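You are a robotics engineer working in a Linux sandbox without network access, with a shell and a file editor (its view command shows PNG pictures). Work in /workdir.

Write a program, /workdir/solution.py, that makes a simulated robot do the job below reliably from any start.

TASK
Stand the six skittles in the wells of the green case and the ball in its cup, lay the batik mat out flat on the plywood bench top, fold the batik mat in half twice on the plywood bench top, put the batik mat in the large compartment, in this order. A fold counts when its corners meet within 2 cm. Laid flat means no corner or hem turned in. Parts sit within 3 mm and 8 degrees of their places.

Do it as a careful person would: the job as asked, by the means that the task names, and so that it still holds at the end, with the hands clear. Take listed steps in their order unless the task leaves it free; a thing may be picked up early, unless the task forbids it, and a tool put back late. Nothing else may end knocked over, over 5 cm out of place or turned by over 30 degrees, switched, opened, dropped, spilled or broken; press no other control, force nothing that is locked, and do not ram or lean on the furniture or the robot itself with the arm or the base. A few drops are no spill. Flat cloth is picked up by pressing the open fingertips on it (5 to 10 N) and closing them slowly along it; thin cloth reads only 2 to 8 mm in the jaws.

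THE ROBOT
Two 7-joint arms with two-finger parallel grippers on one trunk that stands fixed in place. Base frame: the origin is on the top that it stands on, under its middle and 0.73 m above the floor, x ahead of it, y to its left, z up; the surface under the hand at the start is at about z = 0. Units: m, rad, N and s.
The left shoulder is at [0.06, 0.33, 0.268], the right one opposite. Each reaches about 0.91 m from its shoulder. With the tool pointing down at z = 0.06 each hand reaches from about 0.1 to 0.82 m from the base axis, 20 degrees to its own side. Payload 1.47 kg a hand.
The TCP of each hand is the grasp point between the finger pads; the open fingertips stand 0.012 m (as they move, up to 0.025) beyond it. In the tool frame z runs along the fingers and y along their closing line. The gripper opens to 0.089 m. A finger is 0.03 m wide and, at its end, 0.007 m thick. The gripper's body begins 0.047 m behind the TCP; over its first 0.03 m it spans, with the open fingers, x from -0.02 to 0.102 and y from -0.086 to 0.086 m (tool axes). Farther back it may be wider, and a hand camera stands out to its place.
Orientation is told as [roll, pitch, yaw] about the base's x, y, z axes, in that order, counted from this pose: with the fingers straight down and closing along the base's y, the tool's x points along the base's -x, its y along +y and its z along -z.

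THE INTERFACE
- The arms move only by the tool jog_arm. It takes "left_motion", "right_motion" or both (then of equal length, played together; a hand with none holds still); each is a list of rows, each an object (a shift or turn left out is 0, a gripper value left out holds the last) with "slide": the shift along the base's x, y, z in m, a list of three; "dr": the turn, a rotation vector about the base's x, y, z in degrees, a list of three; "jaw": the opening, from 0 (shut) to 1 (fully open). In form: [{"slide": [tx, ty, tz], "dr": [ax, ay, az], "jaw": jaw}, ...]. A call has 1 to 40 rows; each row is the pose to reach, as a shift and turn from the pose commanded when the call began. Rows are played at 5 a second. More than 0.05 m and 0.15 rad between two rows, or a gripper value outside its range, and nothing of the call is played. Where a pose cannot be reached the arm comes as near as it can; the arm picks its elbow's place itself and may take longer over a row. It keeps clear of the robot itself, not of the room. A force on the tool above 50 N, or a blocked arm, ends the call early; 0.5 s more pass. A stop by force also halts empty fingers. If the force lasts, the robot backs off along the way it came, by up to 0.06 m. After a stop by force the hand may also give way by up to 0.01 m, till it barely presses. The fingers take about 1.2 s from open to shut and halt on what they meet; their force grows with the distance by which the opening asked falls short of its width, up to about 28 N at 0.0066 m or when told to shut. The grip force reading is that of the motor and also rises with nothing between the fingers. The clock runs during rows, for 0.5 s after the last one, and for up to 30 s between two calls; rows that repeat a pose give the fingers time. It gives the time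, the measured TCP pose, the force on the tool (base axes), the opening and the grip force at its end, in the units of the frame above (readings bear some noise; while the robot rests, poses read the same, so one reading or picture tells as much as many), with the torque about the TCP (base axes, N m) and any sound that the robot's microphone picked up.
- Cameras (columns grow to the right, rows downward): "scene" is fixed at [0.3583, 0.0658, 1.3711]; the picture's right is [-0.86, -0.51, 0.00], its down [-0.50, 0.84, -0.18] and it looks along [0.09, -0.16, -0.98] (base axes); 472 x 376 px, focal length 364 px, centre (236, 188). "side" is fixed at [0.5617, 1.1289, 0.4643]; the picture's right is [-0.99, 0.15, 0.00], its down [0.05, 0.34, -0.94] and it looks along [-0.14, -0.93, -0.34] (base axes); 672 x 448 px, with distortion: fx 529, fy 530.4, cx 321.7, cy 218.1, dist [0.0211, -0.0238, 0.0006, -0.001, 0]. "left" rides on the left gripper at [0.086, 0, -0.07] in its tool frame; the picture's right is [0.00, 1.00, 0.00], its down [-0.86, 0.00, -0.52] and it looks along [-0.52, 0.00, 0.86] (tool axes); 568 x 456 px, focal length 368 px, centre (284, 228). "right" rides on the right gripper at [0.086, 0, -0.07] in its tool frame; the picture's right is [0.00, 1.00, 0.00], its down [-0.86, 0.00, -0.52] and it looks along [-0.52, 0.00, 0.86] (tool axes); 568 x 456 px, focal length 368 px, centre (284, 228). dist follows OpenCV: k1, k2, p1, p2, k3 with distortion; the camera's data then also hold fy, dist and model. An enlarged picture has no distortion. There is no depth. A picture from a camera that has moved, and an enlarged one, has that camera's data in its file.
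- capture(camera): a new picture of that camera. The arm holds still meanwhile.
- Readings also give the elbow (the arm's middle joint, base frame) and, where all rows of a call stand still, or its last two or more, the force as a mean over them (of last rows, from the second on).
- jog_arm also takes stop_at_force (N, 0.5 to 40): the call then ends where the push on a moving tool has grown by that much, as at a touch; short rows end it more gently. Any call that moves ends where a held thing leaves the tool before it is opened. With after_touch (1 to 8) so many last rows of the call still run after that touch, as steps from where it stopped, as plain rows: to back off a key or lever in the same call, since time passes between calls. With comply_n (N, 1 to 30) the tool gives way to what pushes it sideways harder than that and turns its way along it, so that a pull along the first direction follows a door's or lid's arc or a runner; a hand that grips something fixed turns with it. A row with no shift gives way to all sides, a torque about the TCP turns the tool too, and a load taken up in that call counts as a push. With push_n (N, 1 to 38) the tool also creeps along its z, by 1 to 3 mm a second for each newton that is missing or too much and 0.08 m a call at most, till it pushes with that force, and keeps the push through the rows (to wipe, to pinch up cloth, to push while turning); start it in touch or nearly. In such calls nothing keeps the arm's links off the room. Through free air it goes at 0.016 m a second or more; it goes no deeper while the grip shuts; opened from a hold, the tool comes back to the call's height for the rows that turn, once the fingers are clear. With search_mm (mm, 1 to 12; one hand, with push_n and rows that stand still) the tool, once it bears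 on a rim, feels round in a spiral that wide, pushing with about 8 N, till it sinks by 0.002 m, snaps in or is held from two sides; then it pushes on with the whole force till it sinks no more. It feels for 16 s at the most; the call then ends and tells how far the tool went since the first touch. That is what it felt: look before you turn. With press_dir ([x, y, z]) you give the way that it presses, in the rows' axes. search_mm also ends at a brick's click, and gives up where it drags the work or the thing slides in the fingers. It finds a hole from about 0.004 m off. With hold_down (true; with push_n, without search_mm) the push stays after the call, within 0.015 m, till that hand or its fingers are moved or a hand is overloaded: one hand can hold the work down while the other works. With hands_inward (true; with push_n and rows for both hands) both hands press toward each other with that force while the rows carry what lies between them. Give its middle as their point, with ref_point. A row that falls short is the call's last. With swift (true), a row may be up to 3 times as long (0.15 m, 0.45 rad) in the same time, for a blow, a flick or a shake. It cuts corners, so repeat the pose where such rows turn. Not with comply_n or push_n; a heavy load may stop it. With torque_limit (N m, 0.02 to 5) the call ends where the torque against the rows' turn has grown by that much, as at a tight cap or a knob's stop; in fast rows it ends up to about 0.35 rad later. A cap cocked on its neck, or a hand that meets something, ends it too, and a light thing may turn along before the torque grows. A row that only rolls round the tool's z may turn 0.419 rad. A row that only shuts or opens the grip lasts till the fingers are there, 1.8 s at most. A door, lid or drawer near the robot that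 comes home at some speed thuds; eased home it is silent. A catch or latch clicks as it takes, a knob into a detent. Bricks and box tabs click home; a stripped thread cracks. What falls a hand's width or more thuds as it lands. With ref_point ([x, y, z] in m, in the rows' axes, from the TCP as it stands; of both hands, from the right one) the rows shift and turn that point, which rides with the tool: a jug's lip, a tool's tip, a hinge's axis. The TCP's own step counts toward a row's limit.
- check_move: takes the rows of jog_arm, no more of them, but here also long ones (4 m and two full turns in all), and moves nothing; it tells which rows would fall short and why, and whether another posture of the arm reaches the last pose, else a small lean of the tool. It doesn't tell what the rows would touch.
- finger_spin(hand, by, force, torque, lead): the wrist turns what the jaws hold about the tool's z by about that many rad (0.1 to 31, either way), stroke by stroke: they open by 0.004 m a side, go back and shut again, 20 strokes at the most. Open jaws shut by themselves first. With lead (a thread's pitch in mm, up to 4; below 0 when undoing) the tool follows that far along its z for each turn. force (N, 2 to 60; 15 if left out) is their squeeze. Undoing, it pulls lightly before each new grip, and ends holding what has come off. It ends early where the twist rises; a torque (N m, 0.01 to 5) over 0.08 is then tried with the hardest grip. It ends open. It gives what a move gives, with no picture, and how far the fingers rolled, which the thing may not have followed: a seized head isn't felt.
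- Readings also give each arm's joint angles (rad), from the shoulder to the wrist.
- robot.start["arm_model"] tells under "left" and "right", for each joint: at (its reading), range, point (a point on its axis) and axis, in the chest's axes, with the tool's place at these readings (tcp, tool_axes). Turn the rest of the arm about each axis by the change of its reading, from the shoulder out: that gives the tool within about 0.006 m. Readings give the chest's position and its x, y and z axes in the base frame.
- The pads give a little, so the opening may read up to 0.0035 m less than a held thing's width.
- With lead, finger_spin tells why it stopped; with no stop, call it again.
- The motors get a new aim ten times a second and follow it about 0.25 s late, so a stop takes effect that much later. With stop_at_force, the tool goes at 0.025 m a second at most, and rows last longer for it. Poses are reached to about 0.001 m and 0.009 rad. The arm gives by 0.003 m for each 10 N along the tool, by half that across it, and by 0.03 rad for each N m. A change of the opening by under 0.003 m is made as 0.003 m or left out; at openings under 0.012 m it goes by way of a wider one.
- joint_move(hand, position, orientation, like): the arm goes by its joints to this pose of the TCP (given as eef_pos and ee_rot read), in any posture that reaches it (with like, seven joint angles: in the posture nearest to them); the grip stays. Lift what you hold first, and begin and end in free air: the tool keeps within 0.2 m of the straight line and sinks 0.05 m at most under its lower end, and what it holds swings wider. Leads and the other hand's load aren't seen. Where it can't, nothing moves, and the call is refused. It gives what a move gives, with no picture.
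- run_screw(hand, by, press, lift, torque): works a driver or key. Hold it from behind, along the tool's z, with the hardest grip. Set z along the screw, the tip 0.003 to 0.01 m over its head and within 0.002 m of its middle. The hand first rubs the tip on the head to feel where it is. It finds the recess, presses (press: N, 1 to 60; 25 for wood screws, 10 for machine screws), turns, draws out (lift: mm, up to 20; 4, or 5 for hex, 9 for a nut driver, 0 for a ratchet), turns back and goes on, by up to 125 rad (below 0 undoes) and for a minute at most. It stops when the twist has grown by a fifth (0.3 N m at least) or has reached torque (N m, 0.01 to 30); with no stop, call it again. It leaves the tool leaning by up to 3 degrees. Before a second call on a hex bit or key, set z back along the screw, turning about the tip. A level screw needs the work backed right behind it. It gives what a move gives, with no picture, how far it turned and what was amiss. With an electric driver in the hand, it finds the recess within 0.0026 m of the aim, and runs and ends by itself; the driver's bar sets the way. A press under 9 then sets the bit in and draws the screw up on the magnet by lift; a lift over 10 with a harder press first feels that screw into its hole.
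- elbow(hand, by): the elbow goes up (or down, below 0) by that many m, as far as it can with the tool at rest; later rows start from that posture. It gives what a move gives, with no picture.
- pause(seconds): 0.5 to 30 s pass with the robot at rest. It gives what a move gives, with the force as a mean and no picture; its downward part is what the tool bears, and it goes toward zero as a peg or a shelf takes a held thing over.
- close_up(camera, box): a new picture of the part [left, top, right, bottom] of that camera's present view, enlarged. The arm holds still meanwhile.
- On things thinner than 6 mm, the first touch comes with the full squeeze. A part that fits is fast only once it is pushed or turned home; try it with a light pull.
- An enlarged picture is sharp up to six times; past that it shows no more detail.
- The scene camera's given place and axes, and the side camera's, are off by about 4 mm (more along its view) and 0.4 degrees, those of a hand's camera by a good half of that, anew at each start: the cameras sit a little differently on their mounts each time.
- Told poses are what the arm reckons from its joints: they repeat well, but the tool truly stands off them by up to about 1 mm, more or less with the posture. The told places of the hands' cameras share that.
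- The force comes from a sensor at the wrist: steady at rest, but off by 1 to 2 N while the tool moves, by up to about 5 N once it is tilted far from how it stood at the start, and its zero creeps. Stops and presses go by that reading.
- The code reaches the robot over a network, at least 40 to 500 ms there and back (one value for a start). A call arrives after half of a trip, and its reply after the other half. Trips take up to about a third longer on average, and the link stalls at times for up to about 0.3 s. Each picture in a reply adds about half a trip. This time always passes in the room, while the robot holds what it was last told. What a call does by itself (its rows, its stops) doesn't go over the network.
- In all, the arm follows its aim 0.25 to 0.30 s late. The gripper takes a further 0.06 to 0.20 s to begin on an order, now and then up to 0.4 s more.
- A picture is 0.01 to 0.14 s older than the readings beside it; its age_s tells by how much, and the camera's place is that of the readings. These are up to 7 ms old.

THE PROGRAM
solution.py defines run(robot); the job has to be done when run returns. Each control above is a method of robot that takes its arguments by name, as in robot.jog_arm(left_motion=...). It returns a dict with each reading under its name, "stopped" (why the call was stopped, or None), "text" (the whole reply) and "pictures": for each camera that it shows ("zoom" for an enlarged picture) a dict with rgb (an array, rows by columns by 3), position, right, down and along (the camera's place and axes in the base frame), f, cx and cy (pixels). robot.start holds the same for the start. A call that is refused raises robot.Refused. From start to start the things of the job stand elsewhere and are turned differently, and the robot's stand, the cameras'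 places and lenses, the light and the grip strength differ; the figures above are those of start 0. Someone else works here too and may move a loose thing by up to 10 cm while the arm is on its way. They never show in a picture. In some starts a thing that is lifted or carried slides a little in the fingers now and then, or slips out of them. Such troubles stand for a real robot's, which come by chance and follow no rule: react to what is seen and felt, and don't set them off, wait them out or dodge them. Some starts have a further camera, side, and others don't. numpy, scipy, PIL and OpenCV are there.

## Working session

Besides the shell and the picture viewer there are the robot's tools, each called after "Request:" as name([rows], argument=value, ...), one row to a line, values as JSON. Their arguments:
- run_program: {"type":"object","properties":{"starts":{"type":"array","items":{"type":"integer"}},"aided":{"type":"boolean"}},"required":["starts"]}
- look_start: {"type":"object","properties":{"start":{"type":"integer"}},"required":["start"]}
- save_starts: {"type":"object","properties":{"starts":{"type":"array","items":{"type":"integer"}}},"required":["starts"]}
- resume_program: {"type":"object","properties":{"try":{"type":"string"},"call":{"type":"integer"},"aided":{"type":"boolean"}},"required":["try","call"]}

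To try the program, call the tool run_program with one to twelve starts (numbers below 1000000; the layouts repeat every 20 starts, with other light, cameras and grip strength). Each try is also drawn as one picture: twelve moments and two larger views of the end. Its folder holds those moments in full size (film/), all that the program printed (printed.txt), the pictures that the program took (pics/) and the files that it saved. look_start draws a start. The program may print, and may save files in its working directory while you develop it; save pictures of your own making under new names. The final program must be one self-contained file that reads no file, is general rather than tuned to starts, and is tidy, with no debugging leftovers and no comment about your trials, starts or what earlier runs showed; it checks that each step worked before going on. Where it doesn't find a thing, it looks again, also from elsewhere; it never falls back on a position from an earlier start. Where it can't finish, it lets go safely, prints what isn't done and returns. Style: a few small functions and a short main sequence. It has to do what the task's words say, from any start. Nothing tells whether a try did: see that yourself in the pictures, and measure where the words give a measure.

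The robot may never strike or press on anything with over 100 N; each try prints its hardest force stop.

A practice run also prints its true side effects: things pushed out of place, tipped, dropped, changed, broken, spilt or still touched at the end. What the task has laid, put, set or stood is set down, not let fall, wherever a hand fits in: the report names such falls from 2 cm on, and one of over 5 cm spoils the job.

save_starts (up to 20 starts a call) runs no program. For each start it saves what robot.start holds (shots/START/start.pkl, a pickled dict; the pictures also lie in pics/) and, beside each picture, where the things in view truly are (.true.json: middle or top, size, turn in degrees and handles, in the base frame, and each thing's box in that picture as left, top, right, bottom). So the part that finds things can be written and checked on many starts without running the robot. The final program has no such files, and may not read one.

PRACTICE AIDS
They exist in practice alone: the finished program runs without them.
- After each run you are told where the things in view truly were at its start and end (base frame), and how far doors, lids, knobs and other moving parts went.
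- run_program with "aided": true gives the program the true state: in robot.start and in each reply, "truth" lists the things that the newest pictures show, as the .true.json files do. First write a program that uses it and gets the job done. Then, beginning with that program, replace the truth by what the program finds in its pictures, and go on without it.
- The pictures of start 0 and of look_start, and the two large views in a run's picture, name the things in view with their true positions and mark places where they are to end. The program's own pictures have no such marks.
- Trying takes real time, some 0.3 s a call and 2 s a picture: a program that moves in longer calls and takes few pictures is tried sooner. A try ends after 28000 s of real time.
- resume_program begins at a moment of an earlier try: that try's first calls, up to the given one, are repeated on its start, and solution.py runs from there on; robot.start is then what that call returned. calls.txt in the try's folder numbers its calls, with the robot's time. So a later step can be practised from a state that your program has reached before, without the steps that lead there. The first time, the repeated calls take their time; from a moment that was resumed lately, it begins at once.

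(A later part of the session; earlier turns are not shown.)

```bash
cd /workdir; cat dev/parts/n_cloth.py dev/parts/p_fold.py
```

```text
# ---------------------------------------------------------------- handling the mat

TOUCH_Z = 0.026                       # height of the TCP when the shut fingertips are on the bench
CREASE = 0.0055                       # what each half of the twice folded mat loses to the round of its crease
UNROLL_Z = 0.06                       # a hem that is let go this high unrolls and falls flat


class Pinch:
    """A small loop of cloth at a corner. One finger comes down outside it, the other so deep inside.

    camera is the side of the closing line that the hand's camera is on, 1 for left and -1 for right.
    facing is the way into the cloth, as ahead and left of the site, when both hands carry the mat."""

    find, thickness = staticmethod(MatView.match), (0.0014, 0.022)

    def __init__(self, spot, camera, depth=0.034, facing=None, offset=0.0):
        self.spot, self.camera, self.depth, self.facing, self.offset = spot, camera, depth, facing, offset

    def width(self):
        return self.depth + 0.009

    def place(self):
        return self.spot.tip + (self.depth - self.width() / 2) * self.spot.inward + self.offset

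    def axes(self, inward):
        return tool(bearing(inward) + self.camera * RIGHT_ANGLE)

    def pose(self, z):
        """The hand's pose with the fingers open."""
        return at(self.place(), z), self.axes(self.spot.inward)

    def closing(self, width):
        """The hand's pose on the bench when the fingers have closed to this width."""
        return self.pose(TOUCH_Z)


class HemPinch(Pinch):
    """A pinch across a hem, away from the corners: unlike these, it takes no lasting kink."""

    find = staticmethod(MatView.match_hem)


class StackPinch(Pinch):
    """A pinch across an end of the folded mat. The inner finger stays put on the layers, which are so high,
    and the tool leans so that the outer finger runs on the bench and gathers them all."""

    find, thickness, height = staticmethod(MatView.match_end), (0.0027, 0.022), 0.002

    def closing(self, width):
        width, inward = max(width, 0.008), self.spot.inward
        lean = np.clip(self.height / (width + 0.007), -0.06, 0.06)
        place = self.spot.tip + (self.depth - width / 2 - FINGERTIP * lean) * inward + self.offset
        return at(place, TOUCH_Z), tool(bearing(inward) + self.camera * RIGHT_ANGLE, lean, bearing(inward))


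class CreasePinch(StackPinch):
    """That pinch across the crease of the twice folded mat."""

    height = 0.004


class Ironing(StackPinch):
    """The reverse of that pinch: the inner finger pins the layers while the outer one opens out just over them."""

    height = -0.002


class Sweep(Ironing):
    """The same with the outer finger bearing on the layers too."""

    height = 0.0


class RidgePinch(Pinch):
    """A pinch with both fingers on the cloth, which raises a ridge that runs in from the middle of an end."""

    find = staticmethod(MatView.match_middle)

    def width(self):
        return 0.04

    def place(self):
        return self.spot.tip + self.depth * self.spot.inward + self.offset

    def axes(self, inward):
        return tool(bearing(self.camera * inward))


class TuftPinch(RidgePinch):
    """A pinch anywhere on the cloth."""

    find = staticmethod(lambda view, spot: spot)


class Cloth:
    """Taking, carrying and letting go of the mat."""

    def __init__(self, rig, kit):
        self.rig, self.kit, self.held = rig, kit, {}
        self.bench = self.site = self.lanes = None
        self.areas, self.last_hold = [], []

    def choose_sites(self):
        """Find room to spread the mat, and for each hand a lane to draw it out along."""
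        bench = self.bench = Bench(self.rig, self.rig.picture("scene"))
        a, b = SHORT / 2 + 0.015, LONG / 2
        cover = [(i * a, j * b) for i in np.linspace(-1, 1, 5) for j in np.linspace(-1, 1, 11) if 1 in (abs(i), abs(j))]
        grips = {hand: [(i * a, s * (b - 0.015)) for i in (-1, 1)] for hand, s in SIDE.items()}
        self.site, self.lanes = bench.site(cover, grips, [25, *range(0, 65, 5)]), {}
        for hand, s in SIDE.items():
            cover = [(i * w, s * (0.24 - t)) for t, w in ((0, 0.03), (0.15, 0.07), (0.3, 0.1), (0.48, 0.06)) for i in (-1, 1)]
            grips = {hand: [(0, s * 0.24), (0, -s * 0.2)], OTHER[hand]: [(0, -s * 0.17)]}
            self.lanes[hand] = bench.site(cover, grips, [5, *range(-20, 31, 5)])

    def look(self, around=None):
        """The mat in an enlarged scene picture."""
        for elsewhere in (self.site.origin, self.kit.case.origin, None):
            if around is None:
                around = spot_mat(self.rig.picture("scene"))
            for _ in range(0 if around is None else 3):
                view = MatView(self.rig.close_up(around, 0.27), around)
                show(view)
                if view.outline is None:
                    break
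                if view.whole:
                    return view
                around = view.middle
            around = elsewhere
        raise Trouble("the mat is not to be seen")

    def look_from(self, hand, spot, find):
        """A spot of the mat as the hand's own camera finds it."""
        seen = find(MatView(self.rig.picture(hand), spot.tip, 0.19), spot)
        if seen is None:
            raise Trouble("the mat is no longer where it was")
        log("take", hand, spot.tip, "->", seen.tip, round(np.degrees(bearing(seen.inward))), round(seen.score, 2), seen.alone)
        return seen

    def reaches(self, hand, spot):
        return (0.24 < self.rig.arms[hand].radius(spot.tip) < 0.7 and spot.tip[1] > WALL_Y + 0.09
                and self.bench.room_at(spot.tip - 0.012 * spot.inward) > 0.02)

    def twist(self, hand, pinch):
        place, axes = pinch.pose(0)
        return abs(self.rig.arms[hand].twist(place, bearing(axes[:, 0])))

    def easier(self, hand, pinch, bias=0.0):
        """The pinch with the camera on the side that twists the wrist less, by more than the bias."""
        if self.twist(hand, pinch) > RIGHT_ANGLE + bias:
            pinch.camera *= -1
        return pinch

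    def squeeze(self, pinches):
        """Press the open fingers on the bench and close them along it; tells which hands didn't get a proper hold."""
        rig, widths = self.rig, {hand: pinch.width() for hand, pinch in pinches.items()}
        rig.go({hand: pinch.pose(0.058) for hand, pinch in pinches.items()}, step=0.03, width=max(widths.values()))
        down = {hand: pinch.closing(pinch.width()) for hand, pinch in pinches.items()}
        rig.move({hand: (place + 0.004 * UP, axes) for hand, (place, axes) in down.items()}, stop_at_force=10)
        rig.jaws(widths, rest=4, push_n=7)
        if any(rig.place(hand)[2] > TOUCH_Z + 0.017 for hand in pinches):
            raise Trouble("the fingers came down on something")
        for _ in range(5):
            if rig.jaws(dict.fromkeys(pinches, 0.0), int(1 + max(map(rig.opening, pinches)) / 0.005), 2,
                        {hand: pinch.closing for hand, pinch in pinches.items()}, push_n=7):
                break
        rig.move({hand: (at(rig.place(hand), 0.047), pinch.axes(pinch.spot.inward)) for hand, pinch in pinches.items()})
        return [hand for hand, pinch in pinches.items() if not self.holds(hand, *pinch.thickness)]

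    def holds(self, hand, thinnest=0.0007, thickest=0.022):
        return thinnest < self.rig.opening(hand) < thickest

    def take(self, pinches, then=None):
        """Pinch up the mat at {hand: pinch}, with arms that can go on along {hand: poses}, if these are given."""
        rig, self.last_hold = self.rig, [pinch.spot.tip for pinch in pinches.values()]
        if then is None:
            then = {hand: [self.easier(hand, pinch, 0.9).pose(z) for z in (0.1, 0.02, 0.1, 0.17)] for hand, pinch in pinches.items()}
        rig.travel({hand: pinch.pose(0.17) for hand, pinch in pinches.items()}, then, 0.04)
        for _ in range(5):
            for hand, pinch in pinches.items():
                pinch.spot = self.look_from(hand, pinch.spot, pinch.find)
            self.held.update(pinches)
            pinches = {hand: pinches[hand] for hand in self.squeeze(pinches)}
            if not pinches:
                return
            self.let_go(*pinches, height=0.17)
            for pinch in pinches.values():
                pinch.depth += 0.003
        raise Trouble("the mat could not be pinched")

    def carry(self, *waypoints, **options):
        self.rig.go(*waypoints, **options)
        if not all(map(self.holds, self.held)):
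            raise Trouble("the mat slipped out of the fingers")

    def let_go(self, *hands, height=SAFE_Z, width=FULL_OPENING):
        """Open the fingers close over the bench and lift them out."""
        rig = self.rig
        self.last_hold = [rig.place(hand)[:2] for hand in hands]
        if any(rig.place(hand)[2] > UNROLL_Z + 0.02 for hand in hands) and self.bench.room_at(self.last_hold).min() > 0.02:
            rig.move({hand: (at(rig.place(hand), UNROLL_Z), None) for hand in hands}, stop_at_force=10)
        rig.jaws({hand: min(self.held.pop(hand).width(), width) for hand in hands}, rows=3)
        rig.rise(hands, height)

    def span(self):
        return gap(self.rig.place("left"), self.rig.place("right"))

    def least_span(self, pinches):
        """How near to each other the hands may carry the mat, for the room that their cameras take."""
        inward = sum(pinch.facing is not None and pinch.camera * pinch.facing[0] * SIDE[hand] < 0 for hand, pinch in pinches.items())
        return 0.14 + 0.05 * inward

    def both(self, frame, ahead, span, z):
        """Both hands abreast in a frame, so far apart."""
        poses = {}
        for hand, s in SIDE.items():
            pinch = self.held[hand]
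            inward = frame(*(pinch.facing or (0, -s))) - frame.origin
            poses[hand] = self.rig.arms[hand].leaning(at(frame(ahead, s * span / 2), z), pinch.axes(inward))
        return poses

    def bring(self, frame, span, z):
        """Carry the mat to the middle of a frame with both hands, turning it on the way."""
        now, low, wide = abreast(*map(self.rig.place, HANDS)), self.rig.place("left")[2], self.span()
        change = np.r_[frame.origin - now.origin, wrap(bearing(frame.ahead) - bearing(now.ahead))]
        self.carry(*(self.both(now.moved(t * change), 0, wide + t * (span - wide), low + t * (z - low))
                     for t in np.linspace(0, 1, 2 + int(abs(change[2]) / 0.4))[1:]))

    def stretch(self, frame, z=0.3, widest=0.48):
        """Lift the mat over a frame with both hands and draw them apart till it is taut; gives their distance."""
        self.rig.rise(HANDS, 0.12)
        self.bring(frame, np.clip(self.span() - 0.02, self.least_span(self.held), 0.4), z)
        self.rig.move(self.both(frame, 0, widest, z), stop_at_force=3)
        log("span", self.span())
        true_mat()
        return self.span()

    def lay(self, frame, span, drop, way, end, low=UNROLL_Z):
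        """Draw the mat that hangs so far down between both hands onto the bench, moving ahead (1) or back (-1) in a frame."""
        def short_of(distance, z):
            return self.both(frame, end - way * distance, span, z)
        self.carry(short_of(drop + 0.04, drop + 0.05))
        self.carry(short_of(drop + 0.04, drop + 0.033), short_of(drop - 0.025, drop + 0.005),
                   short_of(0.015, low + 0.01), short_of(0, low), step=0.025)


class Folding(Spreading):
    """Folding the flat mat."""

    def fold_lengthwise(self, view):
        """Lift the mat by its long middle line, so that the long edges meet, and draw it down again."""
        frame, (short, long) = self.sides(view)
        self.take({hand: RidgePinch(End(frame(0, s * long), -s * frame.left, short), s, 0.024) for hand, s in SIDE.items()})
        self.carry({hand: (at(self.rig.place(hand), 0.175), None) for hand in HANDS}, step=0.02)
        self.lay(self.site, self.span() - 0.002, 0.127, -1, -0.04, 0.036)
        self.let_go(*HANDS)

    def lift_end(self, pinch, ahead):
        """Pinch up an end of the folded mat, again and again till no layer stays behind on the bench."""
        rig = self.rig
        for _ in range(4):
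            self.take({"right": pinch})
            end, start = pinch.spot, rig.place("right")[:2]
            self.carry({"right": (at(start + 0.07 * end.inward, 0.11), None)}, step=0.025)
            view = MatView(rig.picture("right"), end.tip, 0.19)
            bared = [end.tip + a * end.inward + b * ahead for a in (0.005, 0.01, 0.015, 0.02) for b in np.arange(-0.02, 0.06, 0.01)]
            log("behind", view.outline is not None and np.nan_to_num(view.read(view.mask, bared)).mean()); true_mat("lifted")
            if view.outline is None or np.nan_to_num(view.read(view.mask, bared)).mean() < 0.15:
                return
            self.carry({"right": (at(start - 0.005 * end.inward, 0.047), None)}, step=0.025)
            self.let_go("right")
            pinch.depth += 0.002
        raise Trouble("the lower layer would not come along")

    def iron(self, hand, pinch):
        """Turn down a hem that stands up or lies rolled back."""
        rig, pinch = self.rig, self.easier(hand, pinch)
        place, axes = pinch.closing(0.012)
        rig.travel({hand: (at(place, 0.06), axes)}, {hand: [pinch.closing(width) for width in (0.012, FULL_OPENING)]}, 0.012)
        rig.move({hand: (place + 0.004 * UP, axes)}, stop_at_force=10)
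        rig.jaws({hand: 0.012}, rest=4, push_n=7)
        rig.jaws({hand: FULL_OPENING}, 20, 2, {hand: pinch.closing}, push_n=7)
        rig.move({hand: (at(rig.place(hand), 0.06), None)})

    def top_layer(self):
        self.rig.park(*HANDS)
        return TopLayer(self.look())

    def extent(self, frame, way, about):
        """How far to the left (1) or the right (-1) in a frame the mat ends on the bare bench, if that shows about there."""
        view = MatView(self.rig.close_up(frame.origin, 0.25), frame.origin)
        if view.outline is not None:
            across, along = (frame.local(view.outline) * way).T
            bare = abs(view.read(view.u, view.outline + 0.012 * way * frame.left)) < 0.2
            along = along[bare & (abs(across) < 0.055) & (abs(along - about) < 0.035)]
            if len(along) > 30:
                return np.median(along)

    def fold_across(self, view):
        """Turn one end of the folded mat over onto the other, and draw it on till the crease lies in the middle.

        The upper layer gains on the lower one round the crease, so the end where it is the shorter is taken."""
        frame, (short, long) = self.sides(view)
        top = max((TopLayer(view, [end]) for end in (-1, 1)), key=lambda top: top.slip[0])
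        s = int(np.sign(frame.local(top.corner)[1]))
        pinch = StackPinch(End(frame(0, s * long), -s * frame.left, short), s, 0.036, offset=0.02 * frame.ahead)
        self.lift_end(pinch, frame.ahead)
        end = End(pinch.spot.tip - 2 * s * long * frame.left, s * frame.left, short)
        def short_of(distance, z):
            place = end.tip + (pinch.depth + distance) * end.inward + pinch.offset + 0.002 * frame.ahead
            return {"right": (at(place, z), None)}
        self.carry(short_of(0.18, 0.17), step=0.025)
        middle = long - CREASE - (self.extent(frame, -s, long) or long)
        self.carry(short_of(0.11, 0.16), step=0.025)
        end, distance = self.look_from("right", end, MatView.match_end), 0.055
        self.carry(short_of(0.075, 0.115), step=0.02)
        for _ in range(6):
            self.carry(short_of(distance, 0.075), step=0.01)
            crease = self.extent(frame, s, middle + 0.015)
            spare = (distance - 0.015) / 1.7 if crease is None else crease - middle
            log("crease", s, distance, crease, spare)
            if spare < 0.0015 and distance < 0.03 or distance < 0.001:
                break
            distance = np.clip(distance - min(1.7 * spare, 0.025), 0, 0.028)
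        self.let_go("right")
        self.iron_end(end, frame.ahead)

    def iron_end(self, end, ahead):
        """Iron the loose corners of the folded mat, and first the whole end if that lies turned back."""
        top = self.top_layer()
        mark("r", top)
        lanes = [(-0.045, 0.115), (0.05, 0.115), (-0.045, 0.085)] if top.hidden > 2 else []
        for side, depth in [*lanes, (0.05, 0.085)]:
            self.iron("right", Ironing(Spot(end.tip + side * ahead, end.inward), 1, depth))
        self.iron("right", Sweep(Spot(end.tip + 0.055 * ahead, end.inward), 1, 0.09))
```

```bash
cd /workdir; cat dev/parts/o_spread.py dev/parts/q_pack.py dev/parts/r_main.py dev/parts/z_dev.py
```

```text
class Spreading(Cloth):
    """Laying the mat out flat."""

    def sides(self, view):
        """The mat's rectangle, with its long sides running left as nearly like those of the site as can be."""
        frame, half = view.rectangle()
        return Frame(frame.origin, frame.ahead * np.sign(frame.ahead @ self.site.ahead)), half

    def trail(self, hand):
        """Let the mat hang from one hand and draw it out along the bench."""
        arm, lane, s = self.rig.arms[hand], self.lanes[hand], SIDE[hand]
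        def pose(place, z, lean=0.0):
            return {hand: (at(place, z), tool(arm.outward(place), lean, arm.outward(place)))}
        self.rig.rise([hand], 0.16)
        self.held[hand] = Pinch(self.held[hand].spot, s)
        self.carry(pose(lane.origin, 0.36, 0.2), pose(lane(0, -s * 0.2), 0.51, 0.8), pose(lane(0, s * 0.05), 0.27),
                   {hand: (at(lane(0, s * 0.24), 0.1), self.held[hand].axes(-s * lane.left))})

    def put_down(self, span):
        """Lay the mat down from both hands, its lower end pointing away from the robot."""
        self.rig.rise(HANDS, 0.12)
        self.lay(self.site, span, 0.235, -1, -0.12, 0.05)

    def set_down(self):
        """After a mishap: draw out on the bench what the hands still hold, and take them away."""
        rig = self.rig
        for hand in [hand for hand in self.held if not self.holds(hand)]:
            del self.held[hand]
            rig.jaws({hand: 0.05})
            rig.park(hand)
        if any(rig.place(hand)[2] > UNROLL_Z + 0.02 for hand in self.held):
            with contextlib.suppress(Trouble):
                if len(self.held) == 2:
                    self.put_down(np.clip(self.span() - 0.02, self.least_span(self.held), 0.35))
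                else:
                    self.trail(*self.held)
        if self.held:
            self.let_go(*self.held)

    def first_pinch(self, view):
        """The hand and the pinch to begin with: a free corner, else a hem far from the middle, else a tuft."""
        order = np.argsort(-np.linalg.norm(view.outline - view.middle, axis=1))
        for spot in [c for c in view.corners if c.clean] + [view.spot(tip) for tip in view.outline[order[::20]]]:
            for hand in sorted(HANDS, key=lambda hand: self.rig.arms[hand].radius(spot.tip)):
                if self.reaches(hand, spot):
                    return hand, self.easier(hand, Pinch(spot, 1))
        cells = view.places(np.argwhere(view.mask)[::25, ::-1])
        walls = np.linalg.norm(cells[:, None] - self.kit.case.world(WALLS)[::4, :2], axis=2).min(1)
        room = np.minimum(walls, view.read(ndimage.distance_transform_edt(view.mask), cells) * view.cell)
        return "left", self.easier("left", TuftPinch(Spot(cells[room.argmax()], self.kit.case.ahead), 1, 0.0))

    def tail(self, holder):
        """The spot of a trailed mat that is to be taken next, and how far it lies from the holding hand."""
        view, hand = self.look(self.lanes[holder].origin), self.rig.place(holder)[:2]
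        reach = np.linalg.norm(view.outline - hand, axis=1)
        corners = [c for c in view.corners if c.score > 0.8 and gap(c.tip, hand) > reach.max() - (0.1 if c.clean else 0.03)]
        spot = max(corners, key=lambda c: gap(c.tip, hand) + 0.1 * c.clean, default=view.spot(view.outline[reach.argmax()]))
        log("tail", spot.tip, spot.score, spot.alone, gap(spot.tip, hand))
        return spot, gap(spot.tip, hand)

    def hang_out(self, view):
        """Let the mat hang from one end after the other, so that its layers part, and lay it down along a diagonal."""
        holder, pinch = self.first_pinch(view)
        self.take({holder: pinch})
        if (abs(self.kit.case.local(view.outline)) < HALF_CASE).all(1).any():
            self.rig.rise([holder], 0.42)
        for last in (False, False, False, True):
            self.trail(holder)
            tail, length = self.tail(holder)
            holder = OTHER[holder]
            self.take({holder: Pinch(tail, SIDE[holder])})
            if length > 0.35 or last:
                break
            self.let_go(OTHER[holder])
            self.rig.park(OTHER[holder])
        self.put_down(self.stretch(self.site) - 0.02)
        self.let_go(*HANDS)

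    def hem_choices(self, hand, spots, frame, way):
        """The pinches at a hand's spot that its wrist can carry along, the easiest first."""
        arm, spot, facing = self.rig.arms[hand], spots[hand], (-way, 0) if way else (0, -SIDE[hand])
        if not self.reaches(hand, spot) or distance_to_path(spots[OTHER[hand]].tip, arm.shoulder[:2], spot.tip) < 0.15:
            return []
        chord = abreast(spots["left"].tip, spots["right"].tip)
        stations = [(spot.tip, spot.inward), (spot.tip, chord(*facing) - chord.origin),
                    *((frame(0.22 * way * end, SIDE[hand] * 0.13), frame(*facing) - frame.origin) for end in (0, -1, 1))]
        strains = sorted((abs(np.unwrap([arm.twist(place, bearing(inward) + camera * RIGHT_ANGLE)
                                         for place, inward in stations])).max(), camera) for camera in (1, -1))
        pinches = [HemPinch(spot, camera, 0.03, facing) for strain, camera in strains if strain < 2.75]
        return [pinch for pinch in pinches if hand_clearance(pinch.pose(TOUCH_Z), 0.04, self.kit.tops()) > 0.012]

    def hem_pinches(self, spots, frame, way):
        """Pinches at {hand: spot} for carrying the mat ahead (1), back (-1) or apart (0) in a frame; None if the arms can't."""
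        for pair in itertools.product(*(self.hem_choices(hand, spots, frame, way) for hand in HANDS)):
            pinches = dict(zip(HANDS, pair))
            cameras = [[pinch.place() + out * pinch.camera * left_of(pinch.spot.inward) for out in (0, 0.05, 0.1)] for pinch in pair]
            if (min(itertools.starmap(gap, itertools.product(*cameras))) > 0.07
                    and gap(pair[0].place(), pair[1].place()) > self.least_span(pinches)):
                return pinches

    def take_hems(self, pinches):
        self.take(pinches, {hand: [pinch.pose(z) for z in (0.1, 0.02, 0.1, 0.17)] for hand, pinch in pinches.items()})

    def pull_apart(self, pairs):
        """Draw a heap out along the bench by two opposite hems; tells whether it had such."""
        site = self.site
        choices = (self.hem_pinches(dict(zip(HANDS, pair)), site, 0) for pair in pairs.opposite()
                   if unit(pair[0].tip - pair[1].tip) @ unit(site.left + site.ahead / 2) > 0.1)
        pinches = next(filter(None, choices), None)
        if pinches:
            self.take_hems(pinches)
            self.bring(Frame(site(0, 0.19 - self.span() / 2), site.ahead), self.span(), 0.05)
            self.rig.move({"right": (at(site(0, -0.26), 0.05), None)}, stop_at_force=3)
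            log("span", self.span()); tick(f"p{self.span():.2f}")
            self.let_go(*HANDS)
        return bool(pinches)

    def lay_by_edge(self, pairs):
        """Lift the mat by the best edge that shows, and draw it onto the site; tells whether there was one."""
        for pair, way in itertools.product(pairs.in_line(), (1, -1)):
            spots = dict(zip(HANDS, pair[::-way]))
            long = gap(pair[0].tip, pair[1].tip) > 0.24
            frame, drop, widest = (self.site, 0.275, 0.4) if long else (Frame(self.site.origin, -self.site.left), 0.395, 0.26)
            pinches = self.hem_pinches(spots, frame, way)
            if pinches:
                self.take_hems(pinches)
                span = self.stretch(frame, drop + 0.025, widest)
                tick(f"{'L' if long else 's'}{way}:{gap(pair[0].tip, pair[1].tip):.2f}>{span:.2f}")
                self.lay(frame, max(span - 0.01, self.least_span(pinches)), drop, way, way * (drop - 0.025) / 2)
                self.let_go(*HANDS)
                return True
        return False

    def is_spread(self, view):
        """Whether the mat lies flat. A kinked corner passes more easily the longer it has defied being laid anew."""
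        return view.lies_flat(min(1 + 0.25 * sum(area > 0.96 for area in self.areas), 2))

    def flatten(self, view):
        """Open the mat out further: by its hems as long as that gains ground, else by hanging it."""
        self.choose_sites()
        self.areas.append(float(view.area) / (LONG * SHORT))
        gaining = max(self.areas[-2:]) > min(max(self.areas[:-2], default=0) + 0.03, 0.85)
        moves = [self.pull_apart] * (self.areas[-1] < 0.28) + [self.lay_by_edge] + [self.pull_apart] * (self.areas[-1] < 0.42)
        pairs = HemPairs(view, self.last_hold)
        if not (gaining and any(move(pairs) for move in moves)):
            self.areas = []
            tick("H")
            self.hang_out(view)


# ---------------------------------------------------------------- putting the mat away

TOUCH_N = 3                           # this light a touch draws the top layer along and leaves the rest
TRAIL = 0.14                          # the towed mat swings in behind the hand like a trailer of this length
PLATE = np.array([(a, b) for a in np.linspace(-0.175, 0.03, 8) for b in (-0.073, 0, 0.073)])


def tow(corners, angle, goal, loose):
    """Stations along the lines between the corners: the hand's x and y, the mat's heading and the hand's.

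    The hand may twist the mat toward the goal's heading, but only toward the side of the loose hems (1 for left):
    the other way round, the top layer would fan out."""
    places = np.vstack([corners[0], *(np.linspace(a, b, 2 + int(gap(a, b) / 0.02))[1:] for a, b in zip(corners, corners[1:]))])
    stations = []
    for place, step in zip(places[1:], np.diff(places, axis=0)):
        aim = bearing(step) + np.clip(wrap(goal - bearing(step)), -1.4, 1.4)
        twist = loose * np.clip(2 * loose * wrap(aim - angle), 0.04, 0.35)
        angle += step @ left_of(heading(angle)) / TRAIL + 5 * twist * np.hypot(*step)
        stations.append([*place, angle, angle + twist])
    return np.array(stations)


def footprints(stations):
    """The points that the folded mat covers at each station."""
    ahead = heading(stations[:, 2]).T[:, None]
    return stations[:, None, :2] + PLATE[:, :1] * ahead + PLATE[:, 1:] * ahead[..., ::-1] * (-1, 1)


class Packing(Folding):
    """Towing the folded mat over the case's wall into the compartment, since its layers would part if it hung."""

    def off_case(self, points):
        return (abs(self.kit.case.local(points)) - HALF_CASE).max(-1)

    def ways_in(self, start, angle, loose):
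        """Paths from the start into the compartment, by one bend or two."""
        for way in (1, -1):
            goal = Frame(self.kit.case(*COMPARTMENT), way * self.kit.case.ahead)
            far = [[goal(-back, side)] for back in (0.12, 0.18, 0.24, 0.3) for side in np.arange(-0.24, 0.25, 0.06)]
            for first, back, side in itertools.product([[], *far], (-0.03, 0.03, 0.09, 0.16), np.linspace(-0.04, 0.04, 5)):
                yield tow([start, *first, goal(-back, side), goal(0.079, 0)], angle, bearing(goal.ahead), loose)

    def cost(self, path):
        """How awkward a path is: by how askew the mat ends, by what it brushes, by backing and by the reach."""
        points, case = footprints(path), self.kit.case
        askew = abs(np.sin(path[-1, 2] - bearing(case.ahead)))
        parts = np.linalg.norm(case.local(points)[..., None, :] - np.vstack([WELLS, CUP]), axis=-1).min()
        astray = (self.bench.room_at(points) == 0) & (self.off_case(points) > 0.03)
        backing = np.maximum(-(np.diff(path[:, :2], axis=0) * heading(path[1:, 2]).T).sum(1), 0).sum()
        reach = self.rig.arms["left"].radius(path[:, :2]).max()
        return (8 * askew + 100 * max(0.04 - parts, 0) + 10 * max(0.055 - parts, 0) + 3 * astray.mean(1).max()
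                + 30 * backing + 5 * max(reach - 0.7, 0) + 0.01 * len(path))

    def poses(self, pinch, path):
        """The hand's poses along a path: low over the bench, and from where it rises for the case's wall."""
        near = np.minimum.accumulate(self.off_case(footprints(path)).min(1))
        heights = np.minimum(np.interp(near, (0.015, 0.045), (0.074, 0.04)),
                             np.interp(np.linalg.norm(path[:, :2] - path[-1, :2], axis=1), (0, 0.05, 0.08), (0.045, 0.062, 0.074)))
        poses = [self.rig.arms["left"].leaning(at(station, z), pinch.axes(-heading(station[3]))) for station, z in zip(path, heights)]
        low = max((near > 0.045).sum(), 1)
        return poses[:low], poses[low:]

    def plan(self, pinch, loose):
        """The hand's poses along the best way in that the arm can follow; this also settles the camera's side."""
        arm, heads, inward = self.rig.arms["left"], self.kit.tops(), pinch.spot.inward
        for path in sorted(self.ways_in(pinch.closing(0)[0][:2], bearing(-inward), loose), key=self.cost)[:120]:
            for pinch.camera in (-1, 1):
                transfer, entry = self.poses(pinch, path)
                if (all(hand_clearance(pose, 0.03, heads) > 0.01 for pose in entry)
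                        and arm.posture(pinch.pose(SAFE_Z), self.rig.joints("left"), [pinch.pose(0.02), *transfer, *entry]) is not None):
                    log("plan", pinch.camera, round(self.cost(path), 2), path[len(transfer) - 1], np.degrees([bearing(-inward), path[len(transfer) - 1, 2], path[-1, 2]]), len(transfer), len(entry))
                    return transfer, entry
        raise Trouble("there is no way to tow the mat into the case")

    def stroke(self, hand, place, shift):
        """Draw the upper layers along by a light touch of the shut fingertips."""
        rig, arm = self.rig, self.rig.arms[hand]
        poses = [arm.leaning(at(place, 0.1), tool(arm.outward(place) + side)) for side in (0, -0.8, 0.8, -1.6, 1.6)]
        poses = [(at(place, 0.003) - FINGERTIP * axes[:, 2], axes) for _, axes in poses]
        place, axes = max(poses, key=lambda pose: min(hand_clearance(pose, 0, self.kit.tops()), 0.025))
        rig.travel({hand: (at(place, 0.06), axes)}, {hand: [(place, axes)]}, 0.0)
        rig.move({hand: (place, axes)}, stop_at_force=2)
        rig.jaws({hand: 0.0}, rest=4, push_n=TOUCH_N, hold_down=True)
        rig.move({hand: (rig.place(hand) + at(shift, 0), None)}, step=0.003, push_n=TOUCH_N)
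        rig.move({hand: (at(rig.place(hand), 0.06), None)})

    def align(self, hand, aim):
        """Stroke the top layer till its corner lies on those below, with the slip that is aimed at."""
        for _ in range(3):
            top = self.top_layer()
            mark("a", top)
            error = top.slip - aim
            shift = np.clip(error, -0.003, 0.003) - error
            if top.hidden > 6 or not 0.004 < np.hypot(*shift) < 0.045:
                return
            self.stroke(hand, top.corner + (0.055, 0.04) @ top.axes, shift @ top.axes)

    def put_away(self, view):
        """Take the folded mat by its last crease and tow it into the compartment."""
        self.kit.survey()
        (frame, (short, long)), (along, across) = view.rectangle(), TopLayer(view).axes
        way = np.sign(along @ frame.left)
        pinch = CreasePinch(End(frame(0, way * long), -way * frame.left, short), 1, 0.036)
        transfer, entry = self.plan(pinch, -np.sign(across @ left_of(along)))
        self.take({"left": pinch}, {"left": [pinch.pose(0.02), *transfer, *entry]})
        self.carry(*({"left": pose} for pose in transfer))
        true_mat("staged")
        if not self.kit.unmoved():
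            raise Trouble("the case has been moved")
        self.carry(*({"left": pose} for pose in entry))
        self.let_go("left", width=0.033)
        self.align("left", (0.003, 0))

    def lies_inside(self, view):
        return (abs(self.kit.case.local(view.outline) - COMPARTMENT) < HALF_COMPARTMENT + 0.002).all()


# ---------------------------------------------------------------- the job

def stow(mat):
    """Take the mat through its steps. One that goes wrong is done again, from the start if it undid the one before."""
    steps = [("laid out flat", mat.flatten, mat.is_spread),
             ("folded once", mat.fold_lengthwise, lambda view: view.lies_folded(LONG)),
             ("folded twice", mat.fold_across, lambda view: view.lies_folded(LONG / 2)),
             ("in its compartment", mat.put_away, lambda view: mat.lies_inside(view) and view.lies_folded(LONG / 2, 1.15))]
    mat.choose_sites()
    view, done, misses = mat.look(), 0, 0
    for _ in range(45):
        _, step, check = steps[done]
        try:
            step(view)
        except Trouble as trouble:
            print(f"Looking again, since {trouble}.")
            mat.set_down()
        mat.rig.park(*HANDS)
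        view = mat.look()
        note(mat, view, done, check(view))
        if check(view):
            done, misses = done + 1, 0
        elif done and (misses == 2 or not steps[done - 1][2](view)):
            done, misses, mat.areas = 0, 0, []
        else:
            misses += 1
        if done == len(steps):
            return
    raise Trouble(f"the mat is not {steps[done][0]}")


def run(robot):
    rig = Rig(robot)
    kit = Kit(rig)
    mat = Packing(rig, kit)
    try:
        kit.fill()
        stow(mat)
        kit.fill()
        print("Done: the skittles, the ball and the folded mat are in the case.")
    except Trouble as trouble:
        print(f"Not done: {trouble}.")

# ================================================================ DEV
import pickle, os
np.set_printoptions(precision=3, suppress=True, linewidth=170)
DEV = {"n": 0, "truth": None, "rig": None}
def log(*a): print("  ", *a)
_order = Rig.order
def _dev_order(self, name, **k):
    DEV["n"] += 1
    r = _order(self, name, **k)
    if r.get("truth"): DEV["truth"] = r["truth"]
    if "left_eef_pos" in r:
        hs = [h for h in HANDS if h + "_motion" in k or k.get("hand") == h]
        extra = [l for l in r["text"].split("\n") if not l.startswith(("left_", "right_", "chest", "clock", "left joints", "right joints", "truth", "hardest", "stops so"))]
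        print(f"#{DEV['n']} t{r['clock']} {name[:5]}", *[f"{h[0].upper()} {np.round(r[h+'_eef_pos'],3)} r{np.degrees(r[h+'_ee_rot']).round().astype(int)} F{r[h+'_ft_force']} o{r[h+'_opening']*1000:.1f} c{self.arms[h].clearance(self.joints(h)):.2f} s{self.arms[h].swivel(self.joints(h)):.1f}" for h in hs], *extra)
    elif r.get("pictures"): print(f"#{DEV['n']} pic {k}")
    return r
Rig.order = _dev_order
def dev_rig(robot, start=None):
    if "arm_model" not in robot.start or "chest position" not in robot.start:
        base = pickle.load(open(f"/workdir/shots/{start or int(os.getcwd().split('start')[-1]) % 20}/start.pkl", "rb"))
        robot.start.setdefault("arm_model", base["arm_model"]); robot.start.setdefault("chest position", base["chest position"])
    for c in ("scene", *HANDS):
        if c not in robot.start.setdefault("pictures", {}): robot.start["pictures"][c] = robot.capture(camera=c)["pictures"][c]
    if "left_eef_pos" not in robot.start: robot.start.update({k: v for k, v in robot.pause(seconds=0.5).items() if k != "pictures"})
    DEV["truth"] = robot.start.get("truth"); DEV["start"] = int(os.getcwd().split("start")[-1]) if "start" in os.getcwd() else 0
    return Rig(robot)
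_init = Rig.__init__
def _dev_init(self, robot): _init(self, robot); DEV['rig'] = self
Rig.__init__ = _dev_init
def true_mat(tag=""):
    for t in DEV["truth"] or []:
        if "mat" in t["name"]:
            print("   MAT", tag, t["own_corners"], "open", t["lies_open"], "top", t["top_z"], {k: v for k, v in t.items() if k not in ("name", "own_corners", "lies_open", "top_z", "corners", "centre", "box")}); return np.array(t["own_corners"])
def show(view, tag=""):
    log(tag, "area %.4f" % getattr(view, "area", 0), "whole", getattr(view, "whole", None), [(c.tip.round(3).tolist(), round(np.degrees(bearing(c.inward))), round(c.score, 2), bool(c.alone)) for c in view.corners]); true_mat()
def zoom(rig, cam, p, r):
    c = rig.scene if cam == "scene" else DEV.setdefault("side", None) or rig.order("capture", camera="side")["pictures"]["side"]
    if cam == "side": DEV["side"] = c
    (u, v), w = project(c, np.array(p, float)), c["f"] * r / ((np.array(p) - c["position"]) @ c["along"])
    H, W = c["rgb"].shape[:2]
    return rig.order("close_up", camera=cam, box=[int(max(0, u - w * W / H)), int(max(0, v - w)), int(min(W, u + w * W / H)), int(min(H, v + w))])["pictures"]["zoom"]
job = run
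NOTES = []
def main(robot):
    import traceback, sys
    with open("log.txt", "w", buffering=1) as f:
        out, sys.stdout = sys.stdout, f
        try: note = work(robot)
        except Exception as e: traceback.print_exc(file=f); note = ' '.join(NOTES) + ' ' + repr(e)
        sys.stdout = out
    print(note)
run = main
def true_compartment():
    import json
    t = [t for t in json.load(open(f"/workdir/shots/{DEV['start'] % 20}/pics/000_scene.true.json"))["things"] if "compartment" in t["name"]][0]
    return Frame(t["top"][:2], heading(np.radians(t["yaw"])))
def shape(view, tag):
    f, half = view.rectangle(); c = true_mat(tag); fl = view.flaws()
    log(tag, "sides", (2000 * half).round().astype(int), "area %.3f" % (view.area / LONG / SHORT), "flaws", (fl[0].ravel() * 1000).round().astype(int), round(fl[1] * 1000),
        "true", None if c is None else [(np.r_[f.local(p[:2]), p[2]] * 1000).round().astype(int).tolist() for p in c], "gaps", None if c is None else (1000 * np.sort([gap(a, b) for a in c for b in c])[4::2]).round().astype(int))
def true_parts(kit, near=None):
    T = DEV["truth"] or []
    for t in T:
        if "case" in t["name"] and near is None: print("   CASE", t["centre"], t["yaw"])
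        if ("skittle" in t["name"] or "ball" in t["name"]) and (gap(t["centre"][:2], near[:2]) < 0.02 if near is not None else t["tilt"] > 1 and "ball" not in t["name"]):
            print("   TRUE", t["name"], t["centre"], "tilt", t["tilt"], t["foot_top_z"], near)
def gaps(tag, done):
    c = true_mat()
    if c is not None and done:
        g = lambda c: (1000 * np.sort([gap(a, b) for a in c for b in c])[4::2]).round().astype(int)[[0, 1, 5, 5][done]]
        NOTES[-1] += f"{tag}{g(c)}/{g(c[:, :2])}"
def mark(tag, top):
    NOTES.append(f"[{tag}{top.hidden}:{top.slip[0]*1000:.0f},{top.slip[1]*1000:.0f}"); gaps("=", 2); NOTES[-1] += "]"
    c = true_mat()
    if c is not None: log("MARK", tag, top.hidden, (1000 * top.slip).round(), [(np.r_[top.axes @ (p[:2] - top.corner), p[2]] * 1000).round().astype(int).tolist() for p in c])
def note(mat, view, done, ok):
    rig = mat.rig; shape(view, f"step{done}"); log("call", DEV["n"])
    if done > 1: log("MARK end", [(np.r_[t.axes @ (p[:2] - t.corner), p[2]] * 1000).round().astype(int).tolist() for t in [TopLayer(view)] for p in true_mat()])
    NOTES.append("SFGP"[done] + ("" if ok else "!")); gaps("", done)
    if rig.now["clock"] > DEV.get("limit", 1e9): raise Trouble("dev time limit")
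def full(robot):
    dev_rig(robot); job(robot)
    return " ".join(NOTES) + " | " + " ".join(l.strip()[:70] for l in open("log.txt") if l.startswith(("Trying", "Looking", "Not done", "Done")))[:400]
def tick(tag):
    NOTES.append(tag)
    if DEV["rig"] and DEV["rig"].now["clock"] > DEV.get("limit", 1e9): raise KeyError("dev time limit")
```

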